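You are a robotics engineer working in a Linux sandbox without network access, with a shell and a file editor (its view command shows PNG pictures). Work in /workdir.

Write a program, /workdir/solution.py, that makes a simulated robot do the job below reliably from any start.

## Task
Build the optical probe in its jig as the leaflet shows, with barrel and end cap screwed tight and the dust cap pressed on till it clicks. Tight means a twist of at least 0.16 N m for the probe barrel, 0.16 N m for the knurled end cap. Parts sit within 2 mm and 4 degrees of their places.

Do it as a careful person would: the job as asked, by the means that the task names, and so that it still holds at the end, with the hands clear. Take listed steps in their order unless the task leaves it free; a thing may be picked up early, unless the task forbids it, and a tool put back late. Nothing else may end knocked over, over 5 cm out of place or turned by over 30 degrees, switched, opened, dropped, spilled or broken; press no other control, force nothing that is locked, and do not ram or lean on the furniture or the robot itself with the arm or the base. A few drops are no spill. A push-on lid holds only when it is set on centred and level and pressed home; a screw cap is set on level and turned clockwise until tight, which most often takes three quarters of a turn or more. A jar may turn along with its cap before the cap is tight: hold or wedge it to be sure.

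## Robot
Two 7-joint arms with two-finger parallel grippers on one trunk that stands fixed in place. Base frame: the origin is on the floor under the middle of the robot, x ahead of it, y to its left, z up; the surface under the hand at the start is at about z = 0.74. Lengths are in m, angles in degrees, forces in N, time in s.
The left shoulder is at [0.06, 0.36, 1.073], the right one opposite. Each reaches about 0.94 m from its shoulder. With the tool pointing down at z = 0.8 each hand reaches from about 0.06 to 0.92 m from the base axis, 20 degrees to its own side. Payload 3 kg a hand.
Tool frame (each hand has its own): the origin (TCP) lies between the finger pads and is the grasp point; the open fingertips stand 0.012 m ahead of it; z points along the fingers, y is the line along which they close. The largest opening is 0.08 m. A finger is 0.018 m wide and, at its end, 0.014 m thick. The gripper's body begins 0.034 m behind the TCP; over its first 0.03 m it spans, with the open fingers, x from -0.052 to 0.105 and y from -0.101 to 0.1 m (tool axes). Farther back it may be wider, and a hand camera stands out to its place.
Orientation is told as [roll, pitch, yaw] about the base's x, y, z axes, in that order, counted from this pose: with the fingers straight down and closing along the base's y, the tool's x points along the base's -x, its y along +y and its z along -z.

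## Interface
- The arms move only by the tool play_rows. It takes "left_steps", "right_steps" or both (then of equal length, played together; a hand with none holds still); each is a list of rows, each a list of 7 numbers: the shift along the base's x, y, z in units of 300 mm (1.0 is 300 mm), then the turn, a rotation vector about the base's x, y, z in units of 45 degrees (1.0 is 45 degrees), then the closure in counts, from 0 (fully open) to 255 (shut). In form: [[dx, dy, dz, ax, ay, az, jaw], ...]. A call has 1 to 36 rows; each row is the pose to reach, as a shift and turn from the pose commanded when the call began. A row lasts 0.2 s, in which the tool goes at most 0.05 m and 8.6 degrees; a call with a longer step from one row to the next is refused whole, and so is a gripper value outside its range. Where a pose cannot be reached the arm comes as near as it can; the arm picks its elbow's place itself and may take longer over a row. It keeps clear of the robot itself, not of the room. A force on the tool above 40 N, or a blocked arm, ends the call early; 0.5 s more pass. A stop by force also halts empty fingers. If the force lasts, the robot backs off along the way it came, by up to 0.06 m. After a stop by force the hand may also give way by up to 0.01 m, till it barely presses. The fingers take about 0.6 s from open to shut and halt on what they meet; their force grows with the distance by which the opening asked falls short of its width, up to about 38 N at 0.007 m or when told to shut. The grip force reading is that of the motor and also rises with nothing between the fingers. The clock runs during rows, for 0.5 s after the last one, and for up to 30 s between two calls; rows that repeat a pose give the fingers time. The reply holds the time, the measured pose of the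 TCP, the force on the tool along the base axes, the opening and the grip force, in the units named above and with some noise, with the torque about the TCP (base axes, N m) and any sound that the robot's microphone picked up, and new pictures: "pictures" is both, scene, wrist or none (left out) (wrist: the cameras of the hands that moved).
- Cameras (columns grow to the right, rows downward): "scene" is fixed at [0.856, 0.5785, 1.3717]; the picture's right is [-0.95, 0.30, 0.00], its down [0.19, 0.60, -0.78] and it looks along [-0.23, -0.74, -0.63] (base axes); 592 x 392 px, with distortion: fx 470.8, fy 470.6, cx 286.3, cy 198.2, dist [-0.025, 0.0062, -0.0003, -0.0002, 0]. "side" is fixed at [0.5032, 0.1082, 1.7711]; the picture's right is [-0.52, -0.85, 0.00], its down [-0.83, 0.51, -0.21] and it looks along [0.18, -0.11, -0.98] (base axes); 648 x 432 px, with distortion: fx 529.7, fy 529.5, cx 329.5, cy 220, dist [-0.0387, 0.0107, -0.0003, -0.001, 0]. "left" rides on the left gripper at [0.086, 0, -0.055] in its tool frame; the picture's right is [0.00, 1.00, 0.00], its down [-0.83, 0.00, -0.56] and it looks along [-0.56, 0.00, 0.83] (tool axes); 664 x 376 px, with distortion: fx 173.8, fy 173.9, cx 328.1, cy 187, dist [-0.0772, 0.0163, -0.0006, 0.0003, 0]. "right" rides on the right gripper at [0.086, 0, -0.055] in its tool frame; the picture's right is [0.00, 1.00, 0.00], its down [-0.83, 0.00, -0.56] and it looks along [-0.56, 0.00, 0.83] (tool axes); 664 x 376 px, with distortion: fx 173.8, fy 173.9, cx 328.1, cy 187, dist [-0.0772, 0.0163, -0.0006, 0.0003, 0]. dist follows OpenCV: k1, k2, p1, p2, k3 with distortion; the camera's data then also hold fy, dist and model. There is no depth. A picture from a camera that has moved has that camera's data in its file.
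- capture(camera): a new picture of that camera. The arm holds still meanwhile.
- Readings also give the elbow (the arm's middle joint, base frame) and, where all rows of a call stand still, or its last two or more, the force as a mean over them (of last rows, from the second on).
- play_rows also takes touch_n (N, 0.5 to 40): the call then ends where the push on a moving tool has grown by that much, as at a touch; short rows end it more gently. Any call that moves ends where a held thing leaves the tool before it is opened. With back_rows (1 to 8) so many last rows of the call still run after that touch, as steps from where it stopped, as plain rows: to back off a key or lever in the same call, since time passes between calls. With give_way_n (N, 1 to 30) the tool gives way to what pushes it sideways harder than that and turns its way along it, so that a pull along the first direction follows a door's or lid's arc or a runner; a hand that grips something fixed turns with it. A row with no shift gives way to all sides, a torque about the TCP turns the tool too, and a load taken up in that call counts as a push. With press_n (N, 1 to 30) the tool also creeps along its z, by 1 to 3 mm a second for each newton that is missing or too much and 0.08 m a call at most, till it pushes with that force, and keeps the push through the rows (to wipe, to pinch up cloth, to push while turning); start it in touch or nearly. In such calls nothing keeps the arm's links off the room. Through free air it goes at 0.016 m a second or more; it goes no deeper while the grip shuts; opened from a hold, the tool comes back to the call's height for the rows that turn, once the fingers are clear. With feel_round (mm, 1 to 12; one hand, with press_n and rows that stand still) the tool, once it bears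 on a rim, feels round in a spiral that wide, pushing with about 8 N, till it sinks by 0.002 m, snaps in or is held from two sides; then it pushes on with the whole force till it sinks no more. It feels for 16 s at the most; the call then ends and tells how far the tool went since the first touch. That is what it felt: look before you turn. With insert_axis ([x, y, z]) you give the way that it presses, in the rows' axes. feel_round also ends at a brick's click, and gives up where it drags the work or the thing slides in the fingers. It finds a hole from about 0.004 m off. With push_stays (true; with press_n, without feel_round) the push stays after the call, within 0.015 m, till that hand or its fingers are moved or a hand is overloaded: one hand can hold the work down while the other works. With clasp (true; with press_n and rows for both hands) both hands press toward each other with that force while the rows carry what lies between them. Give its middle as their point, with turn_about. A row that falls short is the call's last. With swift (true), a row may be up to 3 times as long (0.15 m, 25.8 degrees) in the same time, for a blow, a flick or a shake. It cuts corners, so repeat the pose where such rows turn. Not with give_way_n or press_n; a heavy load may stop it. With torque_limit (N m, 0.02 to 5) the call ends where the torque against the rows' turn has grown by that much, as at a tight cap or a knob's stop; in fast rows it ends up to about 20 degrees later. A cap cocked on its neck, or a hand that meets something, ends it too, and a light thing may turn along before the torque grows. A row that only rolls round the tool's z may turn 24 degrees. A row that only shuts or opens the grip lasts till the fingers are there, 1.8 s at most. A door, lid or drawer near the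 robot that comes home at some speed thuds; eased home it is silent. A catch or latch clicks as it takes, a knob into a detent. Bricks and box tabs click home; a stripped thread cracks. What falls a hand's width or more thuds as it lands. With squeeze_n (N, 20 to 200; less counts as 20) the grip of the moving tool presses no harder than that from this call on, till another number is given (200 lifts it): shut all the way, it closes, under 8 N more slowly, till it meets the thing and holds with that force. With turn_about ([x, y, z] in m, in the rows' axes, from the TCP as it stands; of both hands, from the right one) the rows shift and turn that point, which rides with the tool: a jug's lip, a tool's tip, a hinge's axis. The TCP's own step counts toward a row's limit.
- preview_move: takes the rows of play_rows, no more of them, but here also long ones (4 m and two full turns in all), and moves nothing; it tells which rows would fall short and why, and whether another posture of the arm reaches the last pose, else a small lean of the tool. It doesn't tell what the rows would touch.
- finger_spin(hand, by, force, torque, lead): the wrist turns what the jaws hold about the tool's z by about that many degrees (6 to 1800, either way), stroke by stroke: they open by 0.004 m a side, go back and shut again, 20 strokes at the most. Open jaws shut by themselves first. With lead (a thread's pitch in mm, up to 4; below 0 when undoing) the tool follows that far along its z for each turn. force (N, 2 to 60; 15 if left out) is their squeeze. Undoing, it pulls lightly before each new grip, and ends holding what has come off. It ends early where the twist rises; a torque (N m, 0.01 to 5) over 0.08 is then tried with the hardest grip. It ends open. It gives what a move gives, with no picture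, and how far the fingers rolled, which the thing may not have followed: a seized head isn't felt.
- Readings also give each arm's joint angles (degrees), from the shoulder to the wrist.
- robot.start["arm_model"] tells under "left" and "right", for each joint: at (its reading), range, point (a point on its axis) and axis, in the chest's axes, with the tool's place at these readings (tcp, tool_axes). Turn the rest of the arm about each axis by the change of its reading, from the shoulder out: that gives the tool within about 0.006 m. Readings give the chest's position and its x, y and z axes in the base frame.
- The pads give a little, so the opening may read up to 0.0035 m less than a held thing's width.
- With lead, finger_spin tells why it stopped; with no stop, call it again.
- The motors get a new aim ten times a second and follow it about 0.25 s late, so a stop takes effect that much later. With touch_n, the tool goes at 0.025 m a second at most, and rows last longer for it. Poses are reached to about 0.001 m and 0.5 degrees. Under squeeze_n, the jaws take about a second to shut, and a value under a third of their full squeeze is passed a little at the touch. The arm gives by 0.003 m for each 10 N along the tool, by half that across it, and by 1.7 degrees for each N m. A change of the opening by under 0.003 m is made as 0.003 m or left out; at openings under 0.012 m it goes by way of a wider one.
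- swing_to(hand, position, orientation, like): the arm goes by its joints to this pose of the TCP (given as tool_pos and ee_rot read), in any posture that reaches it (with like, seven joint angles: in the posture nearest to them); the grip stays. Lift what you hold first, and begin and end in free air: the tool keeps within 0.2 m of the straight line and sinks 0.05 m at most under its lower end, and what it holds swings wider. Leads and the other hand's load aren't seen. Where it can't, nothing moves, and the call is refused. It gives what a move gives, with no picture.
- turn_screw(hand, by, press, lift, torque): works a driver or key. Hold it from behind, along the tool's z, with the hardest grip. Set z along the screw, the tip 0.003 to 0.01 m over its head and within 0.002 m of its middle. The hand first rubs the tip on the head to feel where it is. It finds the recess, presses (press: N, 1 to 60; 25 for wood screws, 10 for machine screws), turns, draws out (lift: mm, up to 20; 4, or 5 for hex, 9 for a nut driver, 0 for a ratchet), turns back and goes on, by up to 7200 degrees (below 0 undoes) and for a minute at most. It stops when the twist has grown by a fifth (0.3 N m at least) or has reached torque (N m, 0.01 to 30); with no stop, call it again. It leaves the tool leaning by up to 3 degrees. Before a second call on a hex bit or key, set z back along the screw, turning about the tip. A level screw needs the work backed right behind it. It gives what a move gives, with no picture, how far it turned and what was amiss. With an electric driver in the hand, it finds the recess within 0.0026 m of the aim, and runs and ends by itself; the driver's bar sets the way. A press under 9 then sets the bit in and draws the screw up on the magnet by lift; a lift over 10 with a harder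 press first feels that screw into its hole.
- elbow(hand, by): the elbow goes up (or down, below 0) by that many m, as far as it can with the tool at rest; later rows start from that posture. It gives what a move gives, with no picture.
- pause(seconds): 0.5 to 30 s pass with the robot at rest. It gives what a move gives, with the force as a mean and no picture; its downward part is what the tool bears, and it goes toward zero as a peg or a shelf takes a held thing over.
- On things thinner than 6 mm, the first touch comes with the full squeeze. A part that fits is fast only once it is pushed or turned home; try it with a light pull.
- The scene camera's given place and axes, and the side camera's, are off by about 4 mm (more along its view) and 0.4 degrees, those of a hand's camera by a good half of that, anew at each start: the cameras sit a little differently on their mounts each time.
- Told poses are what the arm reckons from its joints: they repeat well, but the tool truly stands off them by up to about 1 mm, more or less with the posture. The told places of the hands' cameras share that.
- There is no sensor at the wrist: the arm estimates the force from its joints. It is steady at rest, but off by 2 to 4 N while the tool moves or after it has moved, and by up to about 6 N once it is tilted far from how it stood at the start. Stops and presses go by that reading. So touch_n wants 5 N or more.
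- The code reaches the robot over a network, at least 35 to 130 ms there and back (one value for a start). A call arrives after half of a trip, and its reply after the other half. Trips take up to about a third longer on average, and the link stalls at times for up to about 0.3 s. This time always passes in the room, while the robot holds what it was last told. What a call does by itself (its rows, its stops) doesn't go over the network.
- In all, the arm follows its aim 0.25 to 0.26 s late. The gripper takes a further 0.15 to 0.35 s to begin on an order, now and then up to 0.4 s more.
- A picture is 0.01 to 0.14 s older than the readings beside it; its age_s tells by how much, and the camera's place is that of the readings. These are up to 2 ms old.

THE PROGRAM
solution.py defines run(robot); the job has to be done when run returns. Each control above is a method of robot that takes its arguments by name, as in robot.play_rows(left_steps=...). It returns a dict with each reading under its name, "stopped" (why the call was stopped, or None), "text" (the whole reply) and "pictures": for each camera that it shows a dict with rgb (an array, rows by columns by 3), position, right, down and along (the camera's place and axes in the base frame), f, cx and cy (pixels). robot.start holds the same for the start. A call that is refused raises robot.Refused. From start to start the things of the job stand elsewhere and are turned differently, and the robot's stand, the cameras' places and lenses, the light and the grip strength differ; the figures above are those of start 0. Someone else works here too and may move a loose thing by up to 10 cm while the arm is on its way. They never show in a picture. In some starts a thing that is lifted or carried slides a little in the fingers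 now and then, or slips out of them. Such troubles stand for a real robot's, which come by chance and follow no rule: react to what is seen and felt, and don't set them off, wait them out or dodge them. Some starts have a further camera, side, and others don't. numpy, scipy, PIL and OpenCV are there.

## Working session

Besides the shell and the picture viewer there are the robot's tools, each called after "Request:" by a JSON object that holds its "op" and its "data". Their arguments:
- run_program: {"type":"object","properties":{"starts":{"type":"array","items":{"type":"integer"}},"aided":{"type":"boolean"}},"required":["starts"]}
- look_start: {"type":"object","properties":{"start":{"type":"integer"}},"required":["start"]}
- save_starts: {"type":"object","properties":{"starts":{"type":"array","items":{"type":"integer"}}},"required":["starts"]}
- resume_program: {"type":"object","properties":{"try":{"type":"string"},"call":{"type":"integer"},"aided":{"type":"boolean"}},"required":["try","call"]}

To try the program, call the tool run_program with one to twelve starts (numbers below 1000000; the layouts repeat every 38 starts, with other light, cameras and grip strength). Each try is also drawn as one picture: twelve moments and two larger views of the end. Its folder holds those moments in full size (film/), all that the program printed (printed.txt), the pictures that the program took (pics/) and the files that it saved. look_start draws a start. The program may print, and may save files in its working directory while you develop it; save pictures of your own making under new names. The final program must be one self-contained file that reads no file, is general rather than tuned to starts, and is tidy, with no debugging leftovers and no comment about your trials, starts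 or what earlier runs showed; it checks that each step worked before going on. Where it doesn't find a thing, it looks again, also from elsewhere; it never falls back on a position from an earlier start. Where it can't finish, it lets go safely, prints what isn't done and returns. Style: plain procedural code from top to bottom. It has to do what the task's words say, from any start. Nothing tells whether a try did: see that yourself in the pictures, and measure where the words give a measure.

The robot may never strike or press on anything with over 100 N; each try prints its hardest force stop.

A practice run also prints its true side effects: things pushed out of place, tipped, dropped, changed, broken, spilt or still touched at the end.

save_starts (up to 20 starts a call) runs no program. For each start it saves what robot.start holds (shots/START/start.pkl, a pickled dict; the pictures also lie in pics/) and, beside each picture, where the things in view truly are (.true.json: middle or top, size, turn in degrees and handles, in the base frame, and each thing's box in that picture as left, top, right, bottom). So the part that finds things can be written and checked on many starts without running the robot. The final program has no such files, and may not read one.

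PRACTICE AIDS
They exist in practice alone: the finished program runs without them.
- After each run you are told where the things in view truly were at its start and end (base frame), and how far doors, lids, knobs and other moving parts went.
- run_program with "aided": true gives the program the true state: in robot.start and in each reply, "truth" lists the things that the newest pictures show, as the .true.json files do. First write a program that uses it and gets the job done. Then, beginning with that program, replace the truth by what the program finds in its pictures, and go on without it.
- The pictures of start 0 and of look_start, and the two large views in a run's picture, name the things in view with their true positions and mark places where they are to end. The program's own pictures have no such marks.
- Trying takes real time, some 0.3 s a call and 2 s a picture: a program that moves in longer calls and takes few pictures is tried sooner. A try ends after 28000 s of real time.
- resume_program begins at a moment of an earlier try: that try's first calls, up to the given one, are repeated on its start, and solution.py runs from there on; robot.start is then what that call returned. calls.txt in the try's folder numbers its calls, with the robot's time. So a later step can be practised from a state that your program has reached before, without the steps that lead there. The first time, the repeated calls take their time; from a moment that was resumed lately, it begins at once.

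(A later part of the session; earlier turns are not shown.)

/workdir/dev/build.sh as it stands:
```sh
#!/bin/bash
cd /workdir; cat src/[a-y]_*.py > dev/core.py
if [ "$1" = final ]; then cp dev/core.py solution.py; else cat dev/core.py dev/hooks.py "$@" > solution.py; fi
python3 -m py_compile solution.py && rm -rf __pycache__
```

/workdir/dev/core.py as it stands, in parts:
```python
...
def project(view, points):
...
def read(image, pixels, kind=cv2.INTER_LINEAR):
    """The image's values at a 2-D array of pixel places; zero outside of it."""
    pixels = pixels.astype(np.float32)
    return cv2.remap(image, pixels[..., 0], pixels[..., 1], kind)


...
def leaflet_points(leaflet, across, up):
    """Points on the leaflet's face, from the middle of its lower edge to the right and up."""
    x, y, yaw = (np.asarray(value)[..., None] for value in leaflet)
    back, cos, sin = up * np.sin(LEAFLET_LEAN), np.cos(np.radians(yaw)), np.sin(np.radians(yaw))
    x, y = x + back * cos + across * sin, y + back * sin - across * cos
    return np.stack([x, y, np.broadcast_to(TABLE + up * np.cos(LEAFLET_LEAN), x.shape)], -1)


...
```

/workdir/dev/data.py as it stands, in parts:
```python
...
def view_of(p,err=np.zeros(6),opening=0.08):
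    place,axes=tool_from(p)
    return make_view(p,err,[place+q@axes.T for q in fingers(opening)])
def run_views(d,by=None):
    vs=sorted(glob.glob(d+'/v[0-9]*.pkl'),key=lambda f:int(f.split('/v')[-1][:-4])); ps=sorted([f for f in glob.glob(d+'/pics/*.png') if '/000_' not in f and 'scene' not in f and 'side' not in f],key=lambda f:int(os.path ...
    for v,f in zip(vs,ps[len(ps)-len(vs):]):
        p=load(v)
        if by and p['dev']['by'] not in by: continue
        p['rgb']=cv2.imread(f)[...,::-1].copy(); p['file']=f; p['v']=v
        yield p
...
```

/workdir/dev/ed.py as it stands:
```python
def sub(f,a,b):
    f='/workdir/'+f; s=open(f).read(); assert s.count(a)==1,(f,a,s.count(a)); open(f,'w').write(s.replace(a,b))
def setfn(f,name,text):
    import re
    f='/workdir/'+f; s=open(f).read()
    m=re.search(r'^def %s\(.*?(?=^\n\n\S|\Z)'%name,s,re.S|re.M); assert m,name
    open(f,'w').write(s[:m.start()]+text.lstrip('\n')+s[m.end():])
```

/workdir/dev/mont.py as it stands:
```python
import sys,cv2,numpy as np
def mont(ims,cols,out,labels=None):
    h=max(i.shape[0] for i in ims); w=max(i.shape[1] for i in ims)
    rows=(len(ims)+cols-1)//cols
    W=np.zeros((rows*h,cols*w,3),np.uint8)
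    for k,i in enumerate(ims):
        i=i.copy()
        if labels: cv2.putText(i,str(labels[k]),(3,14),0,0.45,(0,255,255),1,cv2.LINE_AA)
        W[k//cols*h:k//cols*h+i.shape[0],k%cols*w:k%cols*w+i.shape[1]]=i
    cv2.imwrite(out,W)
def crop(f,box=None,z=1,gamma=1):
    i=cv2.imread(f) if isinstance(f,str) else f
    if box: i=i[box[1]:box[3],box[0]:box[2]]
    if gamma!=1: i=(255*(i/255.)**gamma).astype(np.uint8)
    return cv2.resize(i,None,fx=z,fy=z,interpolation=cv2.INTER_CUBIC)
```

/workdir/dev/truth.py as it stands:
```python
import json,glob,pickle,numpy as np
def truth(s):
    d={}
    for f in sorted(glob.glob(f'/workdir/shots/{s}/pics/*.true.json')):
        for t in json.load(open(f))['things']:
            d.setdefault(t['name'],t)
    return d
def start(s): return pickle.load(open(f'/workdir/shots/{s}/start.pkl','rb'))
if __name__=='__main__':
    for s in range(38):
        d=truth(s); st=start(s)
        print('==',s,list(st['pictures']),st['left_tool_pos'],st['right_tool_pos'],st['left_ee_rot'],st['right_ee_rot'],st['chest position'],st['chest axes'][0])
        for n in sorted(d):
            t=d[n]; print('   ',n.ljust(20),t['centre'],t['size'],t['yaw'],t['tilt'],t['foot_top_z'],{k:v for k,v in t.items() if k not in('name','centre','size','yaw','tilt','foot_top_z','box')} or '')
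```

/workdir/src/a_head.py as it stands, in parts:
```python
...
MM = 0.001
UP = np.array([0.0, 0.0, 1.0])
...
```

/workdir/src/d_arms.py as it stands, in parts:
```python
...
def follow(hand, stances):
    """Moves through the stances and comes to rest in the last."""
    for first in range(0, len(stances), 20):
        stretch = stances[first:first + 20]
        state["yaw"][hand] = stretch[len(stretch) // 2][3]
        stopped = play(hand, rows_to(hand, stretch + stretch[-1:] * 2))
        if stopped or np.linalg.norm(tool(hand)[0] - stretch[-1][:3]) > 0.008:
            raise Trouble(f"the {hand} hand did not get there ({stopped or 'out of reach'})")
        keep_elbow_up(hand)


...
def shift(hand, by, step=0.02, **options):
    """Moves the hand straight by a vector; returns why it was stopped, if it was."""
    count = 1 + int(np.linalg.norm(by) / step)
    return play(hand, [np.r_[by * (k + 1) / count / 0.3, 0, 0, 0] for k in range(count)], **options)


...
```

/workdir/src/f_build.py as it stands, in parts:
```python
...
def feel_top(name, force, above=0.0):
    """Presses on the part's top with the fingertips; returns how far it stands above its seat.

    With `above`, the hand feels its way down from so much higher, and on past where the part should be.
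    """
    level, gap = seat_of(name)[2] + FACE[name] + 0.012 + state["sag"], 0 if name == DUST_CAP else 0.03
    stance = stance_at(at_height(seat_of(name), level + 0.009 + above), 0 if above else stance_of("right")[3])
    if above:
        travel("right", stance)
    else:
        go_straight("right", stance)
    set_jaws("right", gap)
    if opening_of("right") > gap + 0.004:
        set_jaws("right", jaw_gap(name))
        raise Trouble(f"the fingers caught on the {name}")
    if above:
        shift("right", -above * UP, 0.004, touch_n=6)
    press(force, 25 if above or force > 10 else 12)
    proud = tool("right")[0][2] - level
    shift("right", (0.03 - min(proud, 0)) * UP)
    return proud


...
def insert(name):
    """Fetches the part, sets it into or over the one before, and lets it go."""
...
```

```bash
cd /workdir && python3 - <<'E'
import sys; sys.path.insert(0,'dev')
from ed import *
sub('src/d_arms.py','''    for first in range(0, len(stances), 20):
        stretch = stances[first:first + 20]
''','''    count = 10 if hand == "left" else 20  # the left elbow has less room to drift
    for first in range(0, len(stances), count):
        stretch = stances[first:first + count]
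''')
sub('src/d_arms.py','by=0.1)','by=0.25)')
sub('src/f_build.py','''        shift("right", -above * UP, 0.004, touch_n=6)
''','''        shift("right", -(above + 0.045) * UP, 0.003, touch_n=6)
''')
E
awk 'length>120{print FILENAME": "FNR}' src/*.py; dev/build.sh; grep -h -A3 "feel_top.* 0.05" runs/050_*/log.txt | grep -E "\-> -?[0-9]" | awk '{print $NF}' | tr '\n' ' '; grep -A45 "TROUBLE the probe barrel slipped" runs/050_start539/log.txt | cut -c1-170 | head -60
```

```text
-0.0245 -0.0123 -0.0092 -0.0091 -0.0093 -0.0142 -0.0131 -0.0131 -0.0131 -0.0094 -0.0202 -0.0117 -0.0245 -0.0151 -0.0152 -0.0152 -0.0094 -0.0092   866.8 448          TROUBLE the probe barrel slipped out of the fingers
  866.8 448  make_safe
  866.8 448  review_stack probe barrel
  866.8 448    feel_top probe barrel 8 0.05
  878.7 453      press 8 25
  884.3 454        -> None [0.6115 -0.0997 0.9129 -0.0997 -0.2 0.1] F[0.7, 0.7, 7.5] o=0.0302
  885.3 455      -> -0.0094 
  885.3 455    -> False 
  885.3 455  insert probe barrel
  885.3 455    fetch probe barrel
  885.3 455      locate probe barrel
  885.3 455        hunt probe barrel ()
  891.1 459        -> ([0.5602 0.084 0.74] [0 0 1]) truth err [0.2 1.  0.5] tilt 0/0
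  891.1 459      take right probe barrel [0.5602 0.084 0.846 -3.41 0 0]
  904.3 468        -> None grasp ([-0 0 0.106] [0 -0 -1]) o=0.0487
  904.3 468    push_in probe barrel
  907.5 469        SOUND ['heard: thud']
  907.5 469        ! play_rows stopped in row 13 (right hand): the held thing left the tool; the commanded pose is now the measured one {'heard': 'thud'}
  907.5 469        slip at [0.3302 0.3803 1.33 0.2 0 -0.2] F[1.4, 0.9, 0.6] o=0.0000 [0.5741 0.0326 1.026 -2.6 -0.1 0.1] F[2.1, 2.1, -0.8] o=0.0000
  907.5 469      TROUBLE the probe barrel slipped out of the fingers
  907.5 469  make_safe
  907.5 469  review_stack probe barrel
  907.5 469    feel_top probe barrel 8 0.05
  913.9 472      press 8 25
  919.5 473        -> None [0.6115 -0.0993 0.9131 -0.1 -0.1 0] F[-1.6, -1.1, 8.3] o=0.0300
  920.4 474      -> -0.0092 
  920.4 474    -> False 
  942.2 487  insert probe barrel
  942.2 487    fetch probe barrel
  942.2 487      locate probe barrel
  958.5 491        -> ([0.5512 0.1035 0.7664] [-0.3704 0.9287 -0.0175]) truth err [0.1 0.7 0.3] tilt 91/91 az 91
  958.5 491      move_aside probe barrel ([0.5512 0.1035 0.7664] [-0.3704 0.9287 -0.0175])
  958.5 491        take right probe barrel [0.5119 0.2019 0.7665 111.7 30 0]
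  975.3 500          -> None grasp ([0.0919 -0 0.0527] [-0.8746 -0 -0.4848]) o=0.0478
  975.3 500        put_down right [0.4816 0.1888 0.846 142.6 -61 0]
  981.6 502            elb right 0.096 0.055 tool 0.2 mm 1.1 s [0.4975 0.1959 0.91 126.3 -11.9 0.1957]
  987.1 504            elb right 0.119 0.033 tool 0.5 mm 1.5 s [0.4817 0.1894 0.9062 142.3 -60.6 0.0982]
  995.7 508      locate probe barrel
 1002.5 510          elb right 0.094 0.016 tool 0.7 mm 1.6 s [0.5474 0.181 0.9114 6.3 -5.3 0]
 1003.9 512        -> ([0.472 0.1976 0.74] [0 0 1]) truth err [-0.   0.6  0.5] tilt 0/0
 1003.9 512      take right probe barrel [0.472 0.1976 0.846 -6.457 0 0]
 1012.3 517        -> None grasp ([0.0008 0 0.106] [-0.0017 -0 -1]) o=0.0475
 1012.3 517    push_in probe barrel
 1020.0 519      check_grasp
 1020.0 520        ->  slid [ 0.8  0.7 -0. ] truth err [-0.8  1.2 -0. ] tilt 0/0
 1026.1 525      pressed_in probe barrel
 1026.1 525        press 10 24
 1031.5 526          -> None togo 29.9 [0.6118 -0.1001 0.9314 0.1 -0 0.2] F[0.4, -0.9, -3.3] o=0.0475
 1031.5 526        press 10 22
 1036.5 527          -> None togo 0.0 [0.6126 -0.1001 0.9015 0.001 -0.3 0.2] F[0.5, 0.0, 6.2] o=0.0473
 1036.5 527        -> True 
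 1039.0 529  finish probe barrel
 1039.0 529    screw probe barrel 1
 1108.1 533        spin 900.0 7 [0.6099 -0.1004 0.8983 -0.2979 0.3 -0.4] F[1.3, -0.8, -0.2] o=0.0713
 1134.3 534        ! finger_spin the twist at the wrist rose to the torque asked for 
 1134.3 534        spin 165.0 4 [0.6103 -0.0998 0.8976 51.5 0.4 0] F[0.3, 0.3, -1.1] o=0.0715
 1138.7 537      -> True 
 1138.7 537    feel_top probe barrel 8
 1141.2 539      press 8 12
 1144.3 540        -> None [0.6115 -0.0991 0.9222 -0.0997 -0.2 0.1] F[-0.9, -1.0, 6.9] o=0.0298
```

```bash
cd /workdir/dev && cat > t45.py <<'E'
from data import *
import re
got={}
for d in sorted(glob.glob('../runs/*_start*'),reverse=True):
    L=int(d.split('start')[-1])%38
    if L in got or not os.path.exists(d+'/v003.pkl') or not os.path.exists(d+'/v014.pkl'): continue
    try:
        ps=[]
        for p in run_views(d):
            ps.append(p)
            if len(ps)==7: break
        lf=ps[6]['dev']['state']['leaflet']
    except Exception as e: continue
    u,v=np.meshgrid(np.arange(-210,210,2.0)*MM,np.arange(270,90,-2.0)*MM)
    best=None
    for p in ps[:6]:
        view=view_of(p); px=project(view,leaflet_points(lf,u,v)); cov=read(view['open'],px).mean()
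        if best is None or cov>best[0]: best=(cov,read(view['rgb'],px))
    im=best[1]; im=np.clip(im/np.percentile(im.reshape(-1,3),90,axis=0)*230,0,255).astype(np.uint8)[...,::-1].copy()
    cv2.putText(im,str(L),(2,12),0,0.4,(0,0,255),1); got[L]=im
print(sorted(set(range(38))-set(got)))
ims=[got[k] for k in sorted(got)]; ims+=[0*ims[0]]*(-len(ims)%6)
cv2.imwrite('/tmp/a.png',np.vstack([np.hstack(ims[i:i+6]) for i in range(0,len(ims),6)]))
E
python3 t45.py
```

```text
[]
```

View /tmp/a.png

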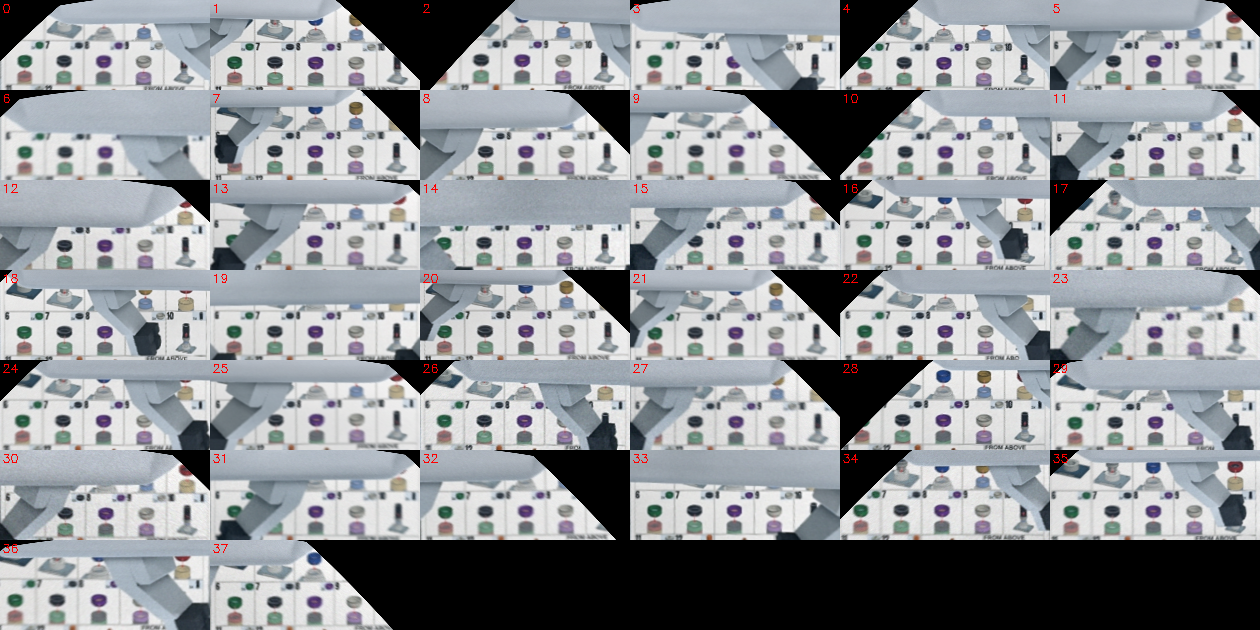

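```bash
cd /workdir && dev/build.sh final && python3 - <<'E'
import ast,re
s=open('solution.py').read(); t=ast.parse(s)
names=[n.name for n in t.body if isinstance(n,(ast.FunctionDef,ast.ClassDef))]
for n in t.body:
    if isinstance(n,ast.Assign):
        names+=[x.id for tg in n.targets for x in ast.walk(tg) if isinstance(x,ast.Name)]
    if isinstance(n,(ast.Import,ast.ImportFrom)): names+=[(a.asname or a.name) for a in n.names]
print('unused',[n for n in set(names) if len(re.findall(r'\b'+n+r'\b',s))<2])
for f in t.body:
    if isinstance(f,ast.FunctionDef):
        st={x.id for x in ast.walk(f) if isinstance(x,ast.Name) and isinstance(x.ctx,ast.Store)}|{a.arg for a in f.args.args}
        ld={x.id for x in ast.walk(f) if isinstance(x,ast.Name) and isinstance(x.ctx,ast.Load)}
        if st-ld-{'_'}: print(f.name,st-ld-{'_'})
print(sorted(set(re.findall(r'state\["([a-z ]+)"\]',s))))
print(len(s.split('\n')),max(map(len,s.split('\n'))), re.findall(r'open\(|pickle|truth|start \d|trial|debug',s))
E
grep -n "#" solution.py | grep -v -- "-----" | cut -c1-150; sed -n '/^def feel_top/,/^def seen_in/p;/^def follow/,/^def go_str/p' solution.py; cp solution.py /tmp/final_1.py
```

```text
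unused []
['built', 'clicked', 'error', 'failed', 'grasp', 'held', 'jaw', 'jig', 'last', 'leaflet', 'loose', 'midline', 'now', 'rests', 'robot', 'sag', 'socket yaw', 'yaw']
1438 119 []
33:# Shapes in mm: tubes (inner radius, outer radius, from, to, paint) and the circles
34:# (radius, height) that show as edges.
47:# Where the TCP grips above the foot and how far the part sinks into the one before (mm), and
48:# the tilts at which it can come to rest when it has fallen.
51:LOOSE = {BARREL: 4.5 * MM, END_CAP: 4.5 * MM, DUST_CAP: 2 * MM}  # how high they stand before they are driven home
52:HOME = 1.8 * MM  # how far from its seat a part may be felt to stand
58:# On the table, what shows through their open bores tells these two from the nose with its window.
61:FACE = {**HEIGHT, END_CAP: 22 * MM}  # how high above its foot the fingertips meet a part
65:# Hues in degrees, in the plane of log(red / green) and log(blue / green) against the table's colour.
67:# The plainer a part looks, the later it is searched for, when the others are ruled out.
69:PITCH, TIGHT = 1.5, 0.25  # the threads' pitch in mm, and the twist in N m to which they are turned
70:SEEN, FAINT = 0.45, 0.3  # the least scores at which a part counts as seen, and as seen where it is expected
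72:# What the program knows as it goes, above all:
73:#   now: the newest readings; jig, socket yaw, leaflet: where those were found
74:#   loose, built: the poses of the parts on the table and in the jig; held, grasp: the part in a hand
75:#   last, rests: where a missing part was and how it may lie; failed: stances that did not work
76:#   error, midline: how the cameras sit on the hands, and where the right one shows the middle of the jaws
77:#   sag: how much lower the right hand stands over the jig than it reads
217:    # Edge strength with the doubled angle of its direction, so that light-dark equals dark-light.
302:    if name == DUST_CAP:  # too small to be judged tube by tube
478:    x = np.r_[centre[:2], 5.0 * turn, np.zeros(7)]  # middle, yaw, the edges' blur, the camera's error
551:        # On a round thing the edges run all ways, so that their doubled angles cancel.
585:FOLDED = [0, -45, 0, 120, 0, 105, 0]  # the parked left arm's joints
586:LEFTMOST = 0.5  # a wall stands by the table's left end, so the robot keeps within its own width there
668:    housing = arm[0] + np.cross(knuckle - arm[0], along)  # it stands out to the left of the wrist
752:    count = 10 if hand == "left" else 20  # the left elbow has less room to drift
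953:        # Seen at the yaw of the grip, the part's place in the hand is free of the arm's own errors.
1050:    if name != DUST_CAP:  # the fingers hide its sides
1117:    shorts = (0, 5) if name == BARREL else (0, 10, 15, 20, 25)  # it falls the rest of the way
1270:    state["yaw"]["right"] = joints[0] + joints[2] - joints[6]  # the wrist may have rolled past half a turn
def follow(hand, stances):
    """Moves through the stances and comes to rest in the last."""
    count = 10 if hand == "left" else 20  # the left elbow has less room to drift
    for first in range(0, len(stances), count):
        stretch = stances[first:first + count]
        state["yaw"][hand] = stretch[len(stretch) // 2][3]
        stopped = play(hand, rows_to(hand, stretch + stretch[-1:] * 2))
        if stopped or np.linalg.norm(tool(hand)[0] - stretch[-1][:3]) > 0.008:
            raise Trouble(f"the {hand} hand did not get there ({stopped or 'out of reach'})")
        keep_elbow_up(hand)


def go_straight(hand, goal):
def feel_top(name, force, above=0.0):
    """Presses on the part's top with the fingertips; returns how far it stands above its seat.

    With `above`, the hand feels its way down from so much higher, and on past where the part should be.
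    """
    level, gap = seat_of(name)[2] + FACE[name] + 0.012 + state["sag"], 0 if name == DUST_CAP else 0.03
    stance = stance_at(at_height(seat_of(name), level + 0.009 + above), 0 if above else stance_of("right")[3])
    if above:
        travel("right", stance)
    else:
        go_straight("right", stance)
    set_jaws("right", gap)
    if opening_of("right") > gap + 0.004:
        set_jaws("right", jaw_gap(name))
        raise Trouble(f"the fingers caught on the {name}")
    if above:
        shift("right", -(above + 0.045) * UP, 0.003, touch_n=6)
    press(force, 25 if above or force > 10 else 12)
    proud = tool("right")[0][2] - level
    shift("right", (0.03 - min(proud, 0)) * UP)
    return proud


def seen_in_seat(name):
```

Request:
{"op": "run_program", "data": {"starts": [1034,1035,1036,1037,1038,1039,1040,1041,1042,1043,1044,1045]}}

```text
start 1034: the program ran to its end; ended at 985 s after 460 calls; force stops 0; side effects: none; picture: runs/051_start1034/film.png
truly, at the start (base frame, m): probe nose middle [0.802, 0.208, 0.764], turned 5.0 degrees; blue lens cell middle [0.686, -0.435, 0.751], turned 8.0 degrees; spacer tube middle [0.604, -0.022, 0.753], turned 80.0 degrees; red aperture stop middle [0.537, -0.099, 0.749], turned -23.0 degrees; green lens cell middle [0.709, 0.193, 0.75], turned -170.0 degrees; black baffle ring middle [0.681, -0.553, 0.749], turned -63.0 degrees; purple filter cell middle [0.806, 0.017, 0.749], turned -169.0 degrees; pressure ring middle [0.783, -0.336, 0.749], turned -55.0 degrees; probe barrel middle [0.826, -0.229, 0.765], turned -140.0 degrees; knurled end cap middle [0.614, -0.212, 0.757], turned -73.0 degrees; dust cap middle [0.61, -0.128, 0.75], turned -84.0 degrees
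truly, at the end (base frame, m): probe nose middle [0.71, -0.15, 0.776], turned 30.0 degrees; blue lens cell middle [0.71, -0.15, 0.806], turned 15.0 degrees; spacer tube middle [0.71, -0.15, 0.824], turned 78.0 degrees; red aperture stop middle [0.71, -0.15, 0.84], turned -21.0 degrees; green lens cell middle [0.71, -0.15, 0.853], turned -166.0 degrees; black baffle ring middle [0.71, -0.15, 0.867], turned -60.0 degrees; purple filter cell middle [0.71, -0.15, 0.879], turned -166.0 degrees; pressure ring middle [0.71, -0.15, 0.892], turned -103.0 degrees; probe barrel middle [0.71, -0.15, 0.85], turned -86.0 degrees; knurled end cap middle [0.71, -0.15, 0.919], turned -72.0 degrees; dust cap middle [0.71, -0.15, 0.934], turned -77.0 degrees
The probe is built.

start 1035: the program ran to its end; ended at 1173 s after 527 calls; force stops 0; side effects: none; picture: runs/051_start1035/film.png
truly, at the start (base frame, m): probe nose middle [0.539, -0.363, 0.764], turned 179.0 degrees; blue lens cell middle [0.822, -0.284, 0.751], turned 58.0 degrees; spacer tube middle [0.782, 0.141, 0.753], turned -165.0 degrees; red aperture stop middle [0.656, -0.392, 0.749], turned 103.0 degrees; green lens cell middle [0.709, -0.065, 0.75], turned 10.0 degrees; black baffle ring middle [0.553, -0.255, 0.749], turned 113.0 degrees; purple filter cell middle [0.618, 0.198, 0.749], turned 59.0 degrees; pressure ring middle [0.758, -0.37, 0.749], turned 52.0 degrees; probe barrel middle [0.793, -0.096, 0.765], turned 83.0 degrees; knurled end cap middle [0.72, -0.512, 0.757], turned -148.0 degrees; dust cap middle [0.806, -0.226, 0.75], turned 103.0 degrees
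truly, at the end (base frame, m): probe nose middle [0.71, -0.2, 0.776], turned 150.0 degrees; blue lens cell middle [0.71, -0.2, 0.806], turned 53.0 degrees; spacer tube middle [0.71, -0.2, 0.824], turned -166.0 degrees; red aperture stop middle [0.711, -0.2, 0.84], turned 107.0 degrees; green lens cell middle [0.711, -0.2, 0.853], turned 47.0 degrees; black baffle ring middle [0.71, -0.2, 0.867], turned 103.0 degrees; purple filter cell middle [0.71, -0.2, 0.879], turned 65.0 degrees; pressure ring middle [0.71, -0.2, 0.892], turned 54.0 degrees; probe barrel middle [0.71, -0.2, 0.85], turned -30.0 degrees; knurled end cap middle [0.71, -0.2, 0.919], turned -151.0 degrees; dust cap middle [0.71, -0.2, 0.934], turned 79.0 degrees
While mounting the probe nose: the probe nose slipped out of the fingers.
While mounting the probe nose: the probe nose is no longer where it was.
While mounting the probe nose: the probe nose slipped out of the fingers.
While mounting the black baffle ring: the black baffle ring slipped out of the fingers.
The probe is built.

start 1036: the program ran to its end; ended at 1156 s after 502 calls; force stops 0; side effects: none; picture: runs/051_start1036/film.png
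truly, at the start (base frame, m): probe nose middle [0.52, 0.247, 0.764], turned 110.0 degrees; blue lens cell middle [0.428, -0.132, 0.751], turned -95.0 degrees; spacer tube middle [0.774, -0.007, 0.753], turned -16.0 degrees; red aperture stop middle [0.487, -0.339, 0.749], turned -80.0 degrees; green lens cell middle [0.533, -0.049, 0.75], turned 112.0 degrees; black baffle ring middle [0.708, -0.205, 0.749], turned 149.0 degrees; purple filter cell middle [0.544, 0.359, 0.749], turned 118.0 degrees; pressure ring middle [0.614, 0.057, 0.749], turned -37.0 degrees; probe barrel middle [0.732, 0.233, 0.765], turned 46.0 degrees; knurled end cap middle [0.625, -0.29, 0.757], turned 86.0 degrees; dust cap middle [0.717, -0.289, 0.75], turned -103.0 degrees; probe leaflet middle [0.949, -0.002, 0.873], turned -89.0 degrees
truly, at the end (base frame, m): probe nose middle [0.66, -0.05, 0.776], turned 90.0 degrees; blue lens cell middle [0.66, -0.05, 0.806], turned -105.0 degrees; spacer tube middle [0.66, -0.05, 0.824], turned 15.0 degrees; red aperture stop middle [0.66, -0.05, 0.84], turned -80.0 degrees; green lens cell middle [0.66, -0.051, 0.853], turned 108.0 degrees; black baffle ring middle [0.66, -0.051, 0.867], turned 151.0 degrees; purple filter cell middle [0.66, -0.05, 0.879], turned 133.0 degrees; pressure ring middle [0.66, -0.05, 0.892], turned 2.0 degrees; probe barrel middle [0.66, -0.05, 0.85], turned 63.0 degrees; knurled end cap middle [0.66, -0.05, 0.919], turned 78.0 degrees; dust cap middle [0.66, -0.05, 0.934], turned -109.0 degrees
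While mounting the probe nose: the spacer tube slipped out of the fingers.
While mounting the blue lens cell: the blue lens cell slipped out of the fingers.
While mounting the blue lens cell: the blue lens cell slipped out of the fingers.
The probe is built.

start 1037: the program ran to its end; ended at 929 s after 424 calls; force stops 0; side effects: none; picture: runs/051_start1037/film.png
truly, at the start (base frame, m): probe nose middle [0.777, -0.023, 0.764], turned 101.0 degrees; blue lens cell middle [0.64, -0.503, 0.751], turned 159.0 degrees; spacer tube middle [0.547, 0.048, 0.753], turned -108.0 degrees; red aperture stop middle [0.513, -0.228, 0.749], turned 110.0 degrees; green lens cell middle [0.805, -0.096, 0.75], turned -160.0 degrees; black baffle ring middle [0.776, -0.221, 0.749], turned 68.0 degrees; purple filter cell middle [0.624, 0.132, 0.749], turned -163.0 degrees; pressure ring middle [0.571, -0.068, 0.749], turned -101.0 degrees; probe barrel middle [0.44, 0.091, 0.765], turned -21.0 degrees; knurled end cap middle [0.673, -0.292, 0.757], turned -33.0 degrees; dust cap middle [0.702, -0.024, 0.75], turned 73.0 degrees
truly, at the end (base frame, m): probe nose middle [0.66, -0.15, 0.776], turned 91.0 degrees; blue lens cell middle [0.66, -0.15, 0.806], turned 160.0 degrees; spacer tube middle [0.66, -0.15, 0.824], turned -117.0 degrees; red aperture stop middle [0.66, -0.15, 0.84], turned 107.0 degrees; green lens cell middle [0.66, -0.15, 0.853], turned -133.0 degrees; black baffle ring middle [0.66, -0.15, 0.867], turned 75.0 degrees; purple filter cell middle [0.66, -0.15, 0.879], turned -160.0 degrees; pressure ring middle [0.66, -0.15, 0.892], turned -100.0 degrees; probe barrel middle [0.66, -0.15, 0.85], turned -43.0 degrees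; knurled end cap middle [0.66, -0.15, 0.919], turned -39.0 degrees; dust cap middle [0.66, -0.15, 0.934], turned 54.0 degrees
The probe is built.

start 1038: the program ran to its end; ended at 949 s after 445 calls; force stops 0; side effects: none; picture: runs/051_start1038/film.png
truly, at the start (base frame, m): probe nose middle [0.643, 0.037, 0.764], turned 101.0 degrees; blue lens cell middle [0.724, -0.296, 0.751], turned -175.0 degrees; spacer tube middle [0.639, -0.158, 0.753], turned -102.0 degrees; red aperture stop middle [0.606, -0.379, 0.749], turned 132.0 degrees; green lens cell middle [0.492, -0.054, 0.75], turned -137.0 degrees; black baffle ring middle [0.843, -0.151, 0.749], turned -97.0 degrees; purple filter cell middle [0.627, 0.126, 0.749], turned -21.0 degrees; pressure ring middle [0.544, -0.138, 0.749], turned 140.0 degrees; probe barrel middle [0.818, -0.042, 0.765], turned -5.0 degrees; knurled end cap middle [0.794, -0.268, 0.757], turned 172.0 degrees; dust cap middle [0.642, -0.02, 0.75], turned 63.0 degrees
truly, at the end (base frame, m): probe nose middle [0.71, -0.15, 0.776], turned 91.0 degrees; blue lens cell middle [0.71, -0.15, 0.806], turned -180.0 degrees; spacer tube middle [0.71, -0.151, 0.824], turned -90.0 degrees; green lens cell middle [0.71, -0.15, 0.853], turned -156.0 degrees; black baffle ring middle [0.71, -0.15, 0.867], turned -96.0 degrees; purple filter cell middle [0.71, -0.15, 0.879], turned -15.0 degrees; pressure ring middle [0.71, -0.15, 0.892], turned 148.0 degrees; probe barrel middle [0.71, -0.15, 0.85], turned -58.0 degrees; knurled end cap middle [0.71, -0.15, 0.919], turned 169.0 degrees; dust cap middle [0.71, -0.15, 0.934], turned 62.0 degrees
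The probe is built.

start 1039: the program ran to its end; ended at 1117 s after 498 calls; force stops 0; side effects: none; picture: runs/051_start1039/film.png
truly, at the start (base frame, m): probe nose middle [0.578, 0.137, 0.764], turned -180.0 degrees; blue lens cell middle [0.507, -0.397, 0.751], turned 99.0 degrees; spacer tube middle [0.689, -0.04, 0.753], turned 17.0 degrees; red aperture stop middle [0.47, -0.304, 0.749], turned 42.0 degrees; green lens cell middle [0.55, 0.014, 0.75], turned -117.0 degrees; black baffle ring middle [0.691, -0.459, 0.749], turned 11.0 degrees; purple filter cell middle [0.697, 0.187, 0.749], turned 25.0 degrees; pressure ring middle [0.847, -0.058, 0.749], turned 55.0 degrees; probe barrel middle [0.794, 0.094, 0.765], turned -66.0 degrees; knurled end cap middle [0.86, -0.338, 0.757], turned -18.0 degrees; dust cap middle [0.633, -0.331, 0.75], turned 40.0 degrees
truly, at the end (base frame, m): probe nose middle [0.71, -0.15, 0.776], turned -151.0 degrees; blue lens cell middle [0.71, -0.15, 0.806], turned 105.0 degrees; spacer tube middle [0.71, -0.15, 0.824], turned 65.0 degrees; red aperture stop middle [0.71, -0.15, 0.84], turned 48.0 degrees; green lens cell middle [0.71, -0.15, 0.853], turned -126.0 degrees; black baffle ring middle [0.71, -0.15, 0.867], turned 4.0 degrees; purple filter cell middle [0.709, -0.15, 0.879], turned -50.0 degrees; pressure ring middle [0.709, -0.15, 0.892], turned -54.0 degrees; probe barrel middle [0.71, -0.15, 0.85], turned 69.0 degrees; knurled end cap middle [0.71, -0.15, 0.919], turned -21.0 degrees; dust cap middle [0.71, -0.15, 0.934], turned 36.0 degrees
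While mounting the purple filter cell: the purple filter cell slipped out of the fingers.
While mounting the knurled end cap: the knurled end cap slipped out of the fingers.
The probe is built.

start 1040: the program ran to its end; ended at 1034 s after 472 calls; force stops 0; side effects: none; picture: runs/051_start1040/film.png
truly, at the start (base frame, m): probe nose middle [0.796, 0.195, 0.764], turned -131.0 degrees; blue lens cell middle [0.713, -0.218, 0.751], turned -91.0 degrees; spacer tube middle [0.588, 0.022, 0.753], turned -145.0 degrees; red aperture stop middle [0.847, -0.289, 0.749], turned -114.0 degrees; green lens cell middle [0.78, 0.002, 0.75], turned 18.0 degrees; black baffle ring middle [0.886, -0.446, 0.749], turned -81.0 degrees; purple filter cell middle [0.652, -0.132, 0.749], turned 89.0 degrees; pressure ring middle [0.577, -0.329, 0.749], turned 16.0 degrees; probe barrel middle [0.863, -0.144, 0.765], turned 103.0 degrees; knurled end cap middle [0.648, -0.455, 0.757], turned -77.0 degrees; dust cap middle [0.64, -0.348, 0.75], turned 40.0 degrees
truly, at the end (base frame, m): probe nose middle [0.76, -0.1, 0.776], turned -150.0 degrees; blue lens cell middle [0.76, -0.1, 0.806], turned 75.0 degrees; spacer tube middle [0.761, -0.1, 0.824], turned -165.0 degrees; red aperture stop middle [0.76, -0.099, 0.84], turned -90.0 degrees; green lens cell middle [0.76, -0.1, 0.853], turned 16.0 degrees; black baffle ring middle [0.76, -0.1, 0.867], turned 44.0 degrees; purple filter cell middle [0.76, -0.1, 0.879], turned 80.0 degrees; pressure ring middle [0.76, -0.1, 0.892], turned -18.0 degrees; probe barrel middle [0.76, -0.1, 0.85], turned -52.0 degrees; knurled end cap middle [0.76, -0.1, 0.919], turned -83.0 degrees; dust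 cap middle [0.76, -0.1, 0.934], turned 38.0 degrees
The probe is built.

start 1041: the program ran to its end; ended at 1069 s after 507 calls; force stops 0; side effects: none; picture: runs/051_start1041/film.png
truly, at the start (base frame, m): probe nose middle [0.51, 0.03, 0.764], turned -70.0 degrees; blue lens cell middle [0.652, 0.016, 0.751], turned -87.0 degrees; spacer tube middle [0.574, 0.312, 0.753], turned 86.0 degrees; red aperture stop middle [0.561, -0.219, 0.749], turned 68.0 degrees; green lens cell middle [0.714, 0.107, 0.75], turned -85.0 degrees; black baffle ring middle [0.549, -0.489, 0.749], turned 39.0 degrees; purple filter cell middle [0.778, 0.081, 0.749], turned -89.0 degrees; pressure ring middle [0.561, -0.297, 0.749], turned -18.0 degrees; probe barrel middle [0.775, -0.024, 0.765], turned -144.0 degrees; knurled end cap middle [0.416, -0.338, 0.757], turned 124.0 degrees; dust cap middle [0.765, -0.171, 0.75], turned 100.0 degrees
truly, at the end (base frame, m): probe nose middle [0.66, -0.1, 0.776], turned -90.0 degrees; blue lens cell middle [0.66, -0.1, 0.806], turned -44.0 degrees; spacer tube middle [0.66, -0.1, 0.824], turned 106.0 degrees; red aperture stop middle [0.66, -0.1, 0.84], turned 69.0 degrees; green lens cell middle [0.66, -0.1, 0.853], turned -75.0 degrees; black baffle ring middle [0.66, -0.1, 0.867], turned 51.0 degrees; purple filter cell middle [0.66, -0.1, 0.879], turned -78.0 degrees; pressure ring middle [0.66, -0.1, 0.892], turned -27.0 degrees; probe barrel middle [0.66, -0.1, 0.85], turned -65.0 degrees; knurled end cap middle [0.66, -0.1, 0.919], turned 114.0 degrees; dust cap middle [0.66, -0.1, 0.934], turned 99.0 degrees
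While mounting the spacer tube: the spacer tube slipped out of the fingers.
While mounting the black baffle ring: the black baffle ring slipped out of the fingers.
The probe is built.

start 1042: the program ran to its end; ended at 858 s after 385 calls; force stops 0; side effects: none; picture: runs/051_start1042/film.png
truly, at the start (base frame, m): probe nose middle [0.498, 0.112, 0.764], turned 93.0 degrees; blue lens cell middle [0.688, 0.105, 0.751], turned 5.0 degrees; spacer tube middle [0.747, 0.001, 0.753], turned 103.0 degrees; red aperture stop middle [0.724, -0.196, 0.749], turned 80.0 degrees; green lens cell middle [0.62, -0.214, 0.75], turned -11.0 degrees; black baffle ring middle [0.647, -0.361, 0.749], turned 9.0 degrees; purple filter cell middle [0.58, 0.031, 0.749], turned 13.0 degrees; pressure ring middle [0.482, -0.466, 0.749], turned 71.0 degrees; probe barrel middle [0.477, 0.214, 0.765], turned -11.0 degrees; knurled end cap middle [0.721, -0.305, 0.757], turned -13.0 degrees; dust cap middle [0.747, -0.106, 0.75], turned 16.0 degrees; probe leaflet middle [0.901, -0.157, 0.873], turned -88.0 degrees
truly, at the end (base frame, m): probe nose middle [0.61, -0.1, 0.776], turned 90.0 degrees; blue lens cell middle [0.61, -0.1, 0.806], turned 0.0 degrees; spacer tube middle [0.61, -0.1, 0.824], turned 94.0 degrees; red aperture stop middle [0.61, -0.1, 0.84], turned 81.0 degrees; green lens cell middle [0.61, -0.099, 0.853], turned -54.0 degrees; black baffle ring middle [0.61, -0.1, 0.867], turned 9.0 degrees; purple filter cell middle [0.61, -0.1, 0.879], turned 39.0 degrees; pressure ring middle [0.61, -0.1, 0.892], turned 72.0 degrees; probe barrel middle [0.61, -0.1, 0.85], turned -29.0 degrees; knurled end cap middle [0.61, -0.1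, 0.919], turned -19.0 degrees; dust cap middle [0.61, -0.1, 0.934], turned -5.0 degrees
The probe is built.

start 1043: the program ran to its end; ended at 1031 s after 477 calls; force stops 0; side effects: none; picture: runs/051_start1043/film.png
truly, at the start (base frame, m): probe nose middle [0.506, 0.043, 0.764], turned -175.0 degrees; blue lens cell middle [0.737, -0.293, 0.751], turned -65.0 degrees; spacer tube middle [0.57, 0.139, 0.753], turned 163.0 degrees; red aperture stop middle [0.575, -0.196, 0.749], turned -87.0 degrees; green lens cell middle [0.836, 0.234, 0.75], turned 162.0 degrees; black baffle ring middle [0.445, -0.323, 0.749], turned -48.0 degrees; purple filter cell middle [0.779, -0.038, 0.749], turned 140.0 degrees; pressure ring middle [0.524, -0.086, 0.749], turned -23.0 degrees; probe barrel middle [0.712, 0.108, 0.765], turned -21.0 degrees; knurled end cap middle [0.6, 0.062, 0.757], turned 54.0 degrees; dust cap middle [0.807, -0.242, 0.75], turned -33.0 degrees
truly, at the end (base frame, m): probe nose middle [0.66, -0.05, 0.776], turned -149.0 degrees; blue lens cell middle [0.66, -0.05, 0.806], turned -41.0 degrees; spacer tube middle [0.66, -0.05, 0.824], turned 176.0 degrees; red aperture stop middle [0.66, -0.05, 0.84], turned -88.0 degrees; green lens cell middle [0.66, -0.05, 0.853], turned -148.0 degrees; black baffle ring middle [0.66, -0.05, 0.867], turned -38.0 degrees; purple filter cell middle [0.66, -0.05, 0.879], turned 152.0 degrees; pressure ring middle [0.66, -0.05, 0.892], turned -22.0 degrees; probe barrel middle [0.66, -0.05, 0.85], turned 70.0 degrees; knurled end cap middle [0.66, -0.05, 0.919], turned 62.0 degrees; dust cap middle [0.66, -0.05, 0.934], turned -101.0 degrees
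While mounting the green lens cell: the green lens cell slipped out of the fingers.
While mounting the black baffle ring: the black baffle ring slipped out of the fingers.
The probe is built.

start 1044: the program ran to its end; ended at 893 s after 421 calls; force stops 0; side effects: none; picture: runs/051_start1044/film.png
truly, at the start (base frame, m): probe nose middle [0.4, 0.103, 0.764], turned 40.0 degrees; blue lens cell middle [0.515, -0.329, 0.751], turned 13.0 degrees; spacer tube middle [0.816, 0.072, 0.753], turned 156.0 degrees; red aperture stop middle [0.416, -0.139, 0.749], turned -82.0 degrees; green lens cell middle [0.638, 0.058, 0.75], turned -19.0 degrees; black baffle ring middle [0.603, -0.425, 0.749], turned -79.0 degrees; purple filter cell middle [0.722, 0.105, 0.749], turned -16.0 degrees; pressure ring middle [0.41, -0.058, 0.749], turned 125.0 degrees; probe barrel middle [0.533, -0.006, 0.765], turned -165.0 degrees; knurled end cap middle [0.725, -0.118, 0.757], turned 90.0 degrees; dust cap middle [0.631, 0.127, 0.75], turned -130.0 degrees; probe leaflet middle [0.911, -0.199, 0.873], turned -87.0 degrees
truly, at the end (base frame, m): probe nose middle [0.61, -0.1, 0.776], turned 31.0 degrees; blue lens cell middle [0.61, -0.1, 0.806], turned 13.0 degrees; spacer tube middle [0.61, -0.1, 0.824], turned 50.0 degrees; red aperture stop middle [0.61, -0.1, 0.84], turned -81.0 degrees; green lens cell middle [0.61, -0.1, 0.853], turned -21.0 degrees; black baffle ring middle [0.61, -0.1, 0.867], turned -70.0 degrees; purple filter cell middle [0.61, -0.1, 0.879], turned -103.0 degrees; pressure ring middle [0.61, -0.1, 0.892], turned 135.0 degrees; probe barrel middle [0.61, -0.1, 0.85], turned 51.0 degrees; knurled end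 cap middle [0.61, -0.1, 0.919], turned 103.0 degrees; dust cap middle [0.61, -0.1, 0.934], turned -124.0 degrees
The probe is built.

start 1045: the program ran to its end; ended at 912 s after 408 calls; force stops 0; side effects: none; picture: runs/051_start1045/film.png
truly, at the start (base frame, m): probe nose middle [0.609, -0.01, 0.764], turned -82.0 degrees; blue lens cell middle [0.688, -0.172, 0.751], turned -159.0 degrees; spacer tube middle [0.562, 0.087, 0.753], turned 0.0 degrees; red aperture stop middle [0.825, -0.245, 0.749], turned -149.0 degrees; green lens cell middle [0.575, 0.175, 0.75], turned 1.0 degrees; black baffle ring middle [0.717, -0.297, 0.749], turned -35.0 degrees; purple filter cell middle [0.759, 0.288, 0.749], turned -162.0 degrees; pressure ring middle [0.894, -0.194, 0.749], turned -6.0 degrees; probe barrel middle [0.755, 0.17, 0.765], turned 83.0 degrees; knurled end cap middle [0.647, -0.379, 0.757], turned 114.0 degrees; dust cap middle [0.819, -0.378, 0.75], turned -47.0 degrees
truly, at the end (base frame, m): probe nose middle [0.76, -0.05, 0.776], turned -90.0 degrees; blue lens cell middle [0.76, -0.05, 0.806], turned -175.0 degrees; spacer tube middle [0.76, -0.05, 0.824], turned 4.0 degrees; red aperture stop middle [0.76, -0.05, 0.84], turned -144.0 degrees; green lens cell middle [0.76, -0.05, 0.853], turned -1.0 degrees; black baffle ring middle [0.76, -0.05, 0.867], turned -43.0 degrees; purple filter cell middle [0.76, -0.05, 0.879], turned -151.0 degrees; pressure ring middle [0.76, -0.05, 0.892], turned 119.0 degrees; probe barrel middle [0.76, -0.05, 0.85], turned 70.0 degrees; knurled end cap middle [0.76, -0.05, 0.919], turned 116.0 degrees; dust cap middle [0.76, -0.05, 0.934], turned -46.0 degrees
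The probe is built.
```

View /workdir/runs/051_start1035/film.png

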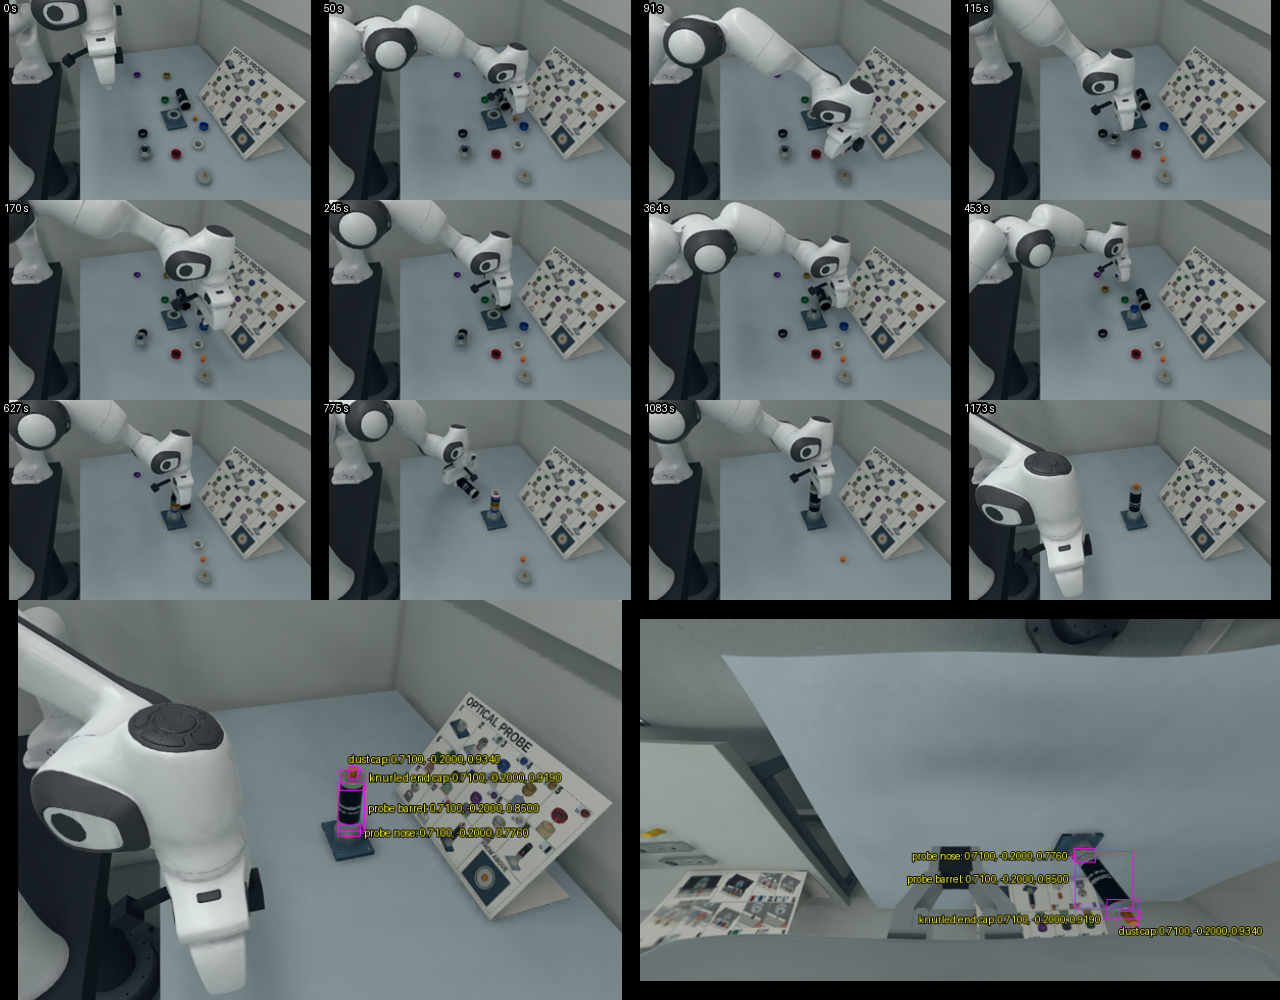

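```bash
cd /workdir && cmp solution.py /tmp/final_1.py && cmp solution.py runs/051_start1035/solution.py && echo same; cat runs/051_*/printed.txt | sort | sed -E 's/.*: the .* (slipped|is no)/\1/' | sort | uniq -c; grep -l slipped runs/051_*/printed.txt | wc -l; python3 - <<'E'
import cv2,glob,numpy as np
ims=[cv2.resize(cv2.imread(d+'/film.png')[600:1000,0:640],(426,266),interpolation=cv2.INTER_AREA) for d in sorted(glob.glob('runs/051_*'))]
cv2.imwrite('/tmp/a.png',np.vstack([np.hstack(ims[i:i+3]) for i in range(0,12,3)]))
E
```

```text
same
     12 The probe is built.
      1 is no longer where it was.
     12 slipped out of the fingers.
5
```

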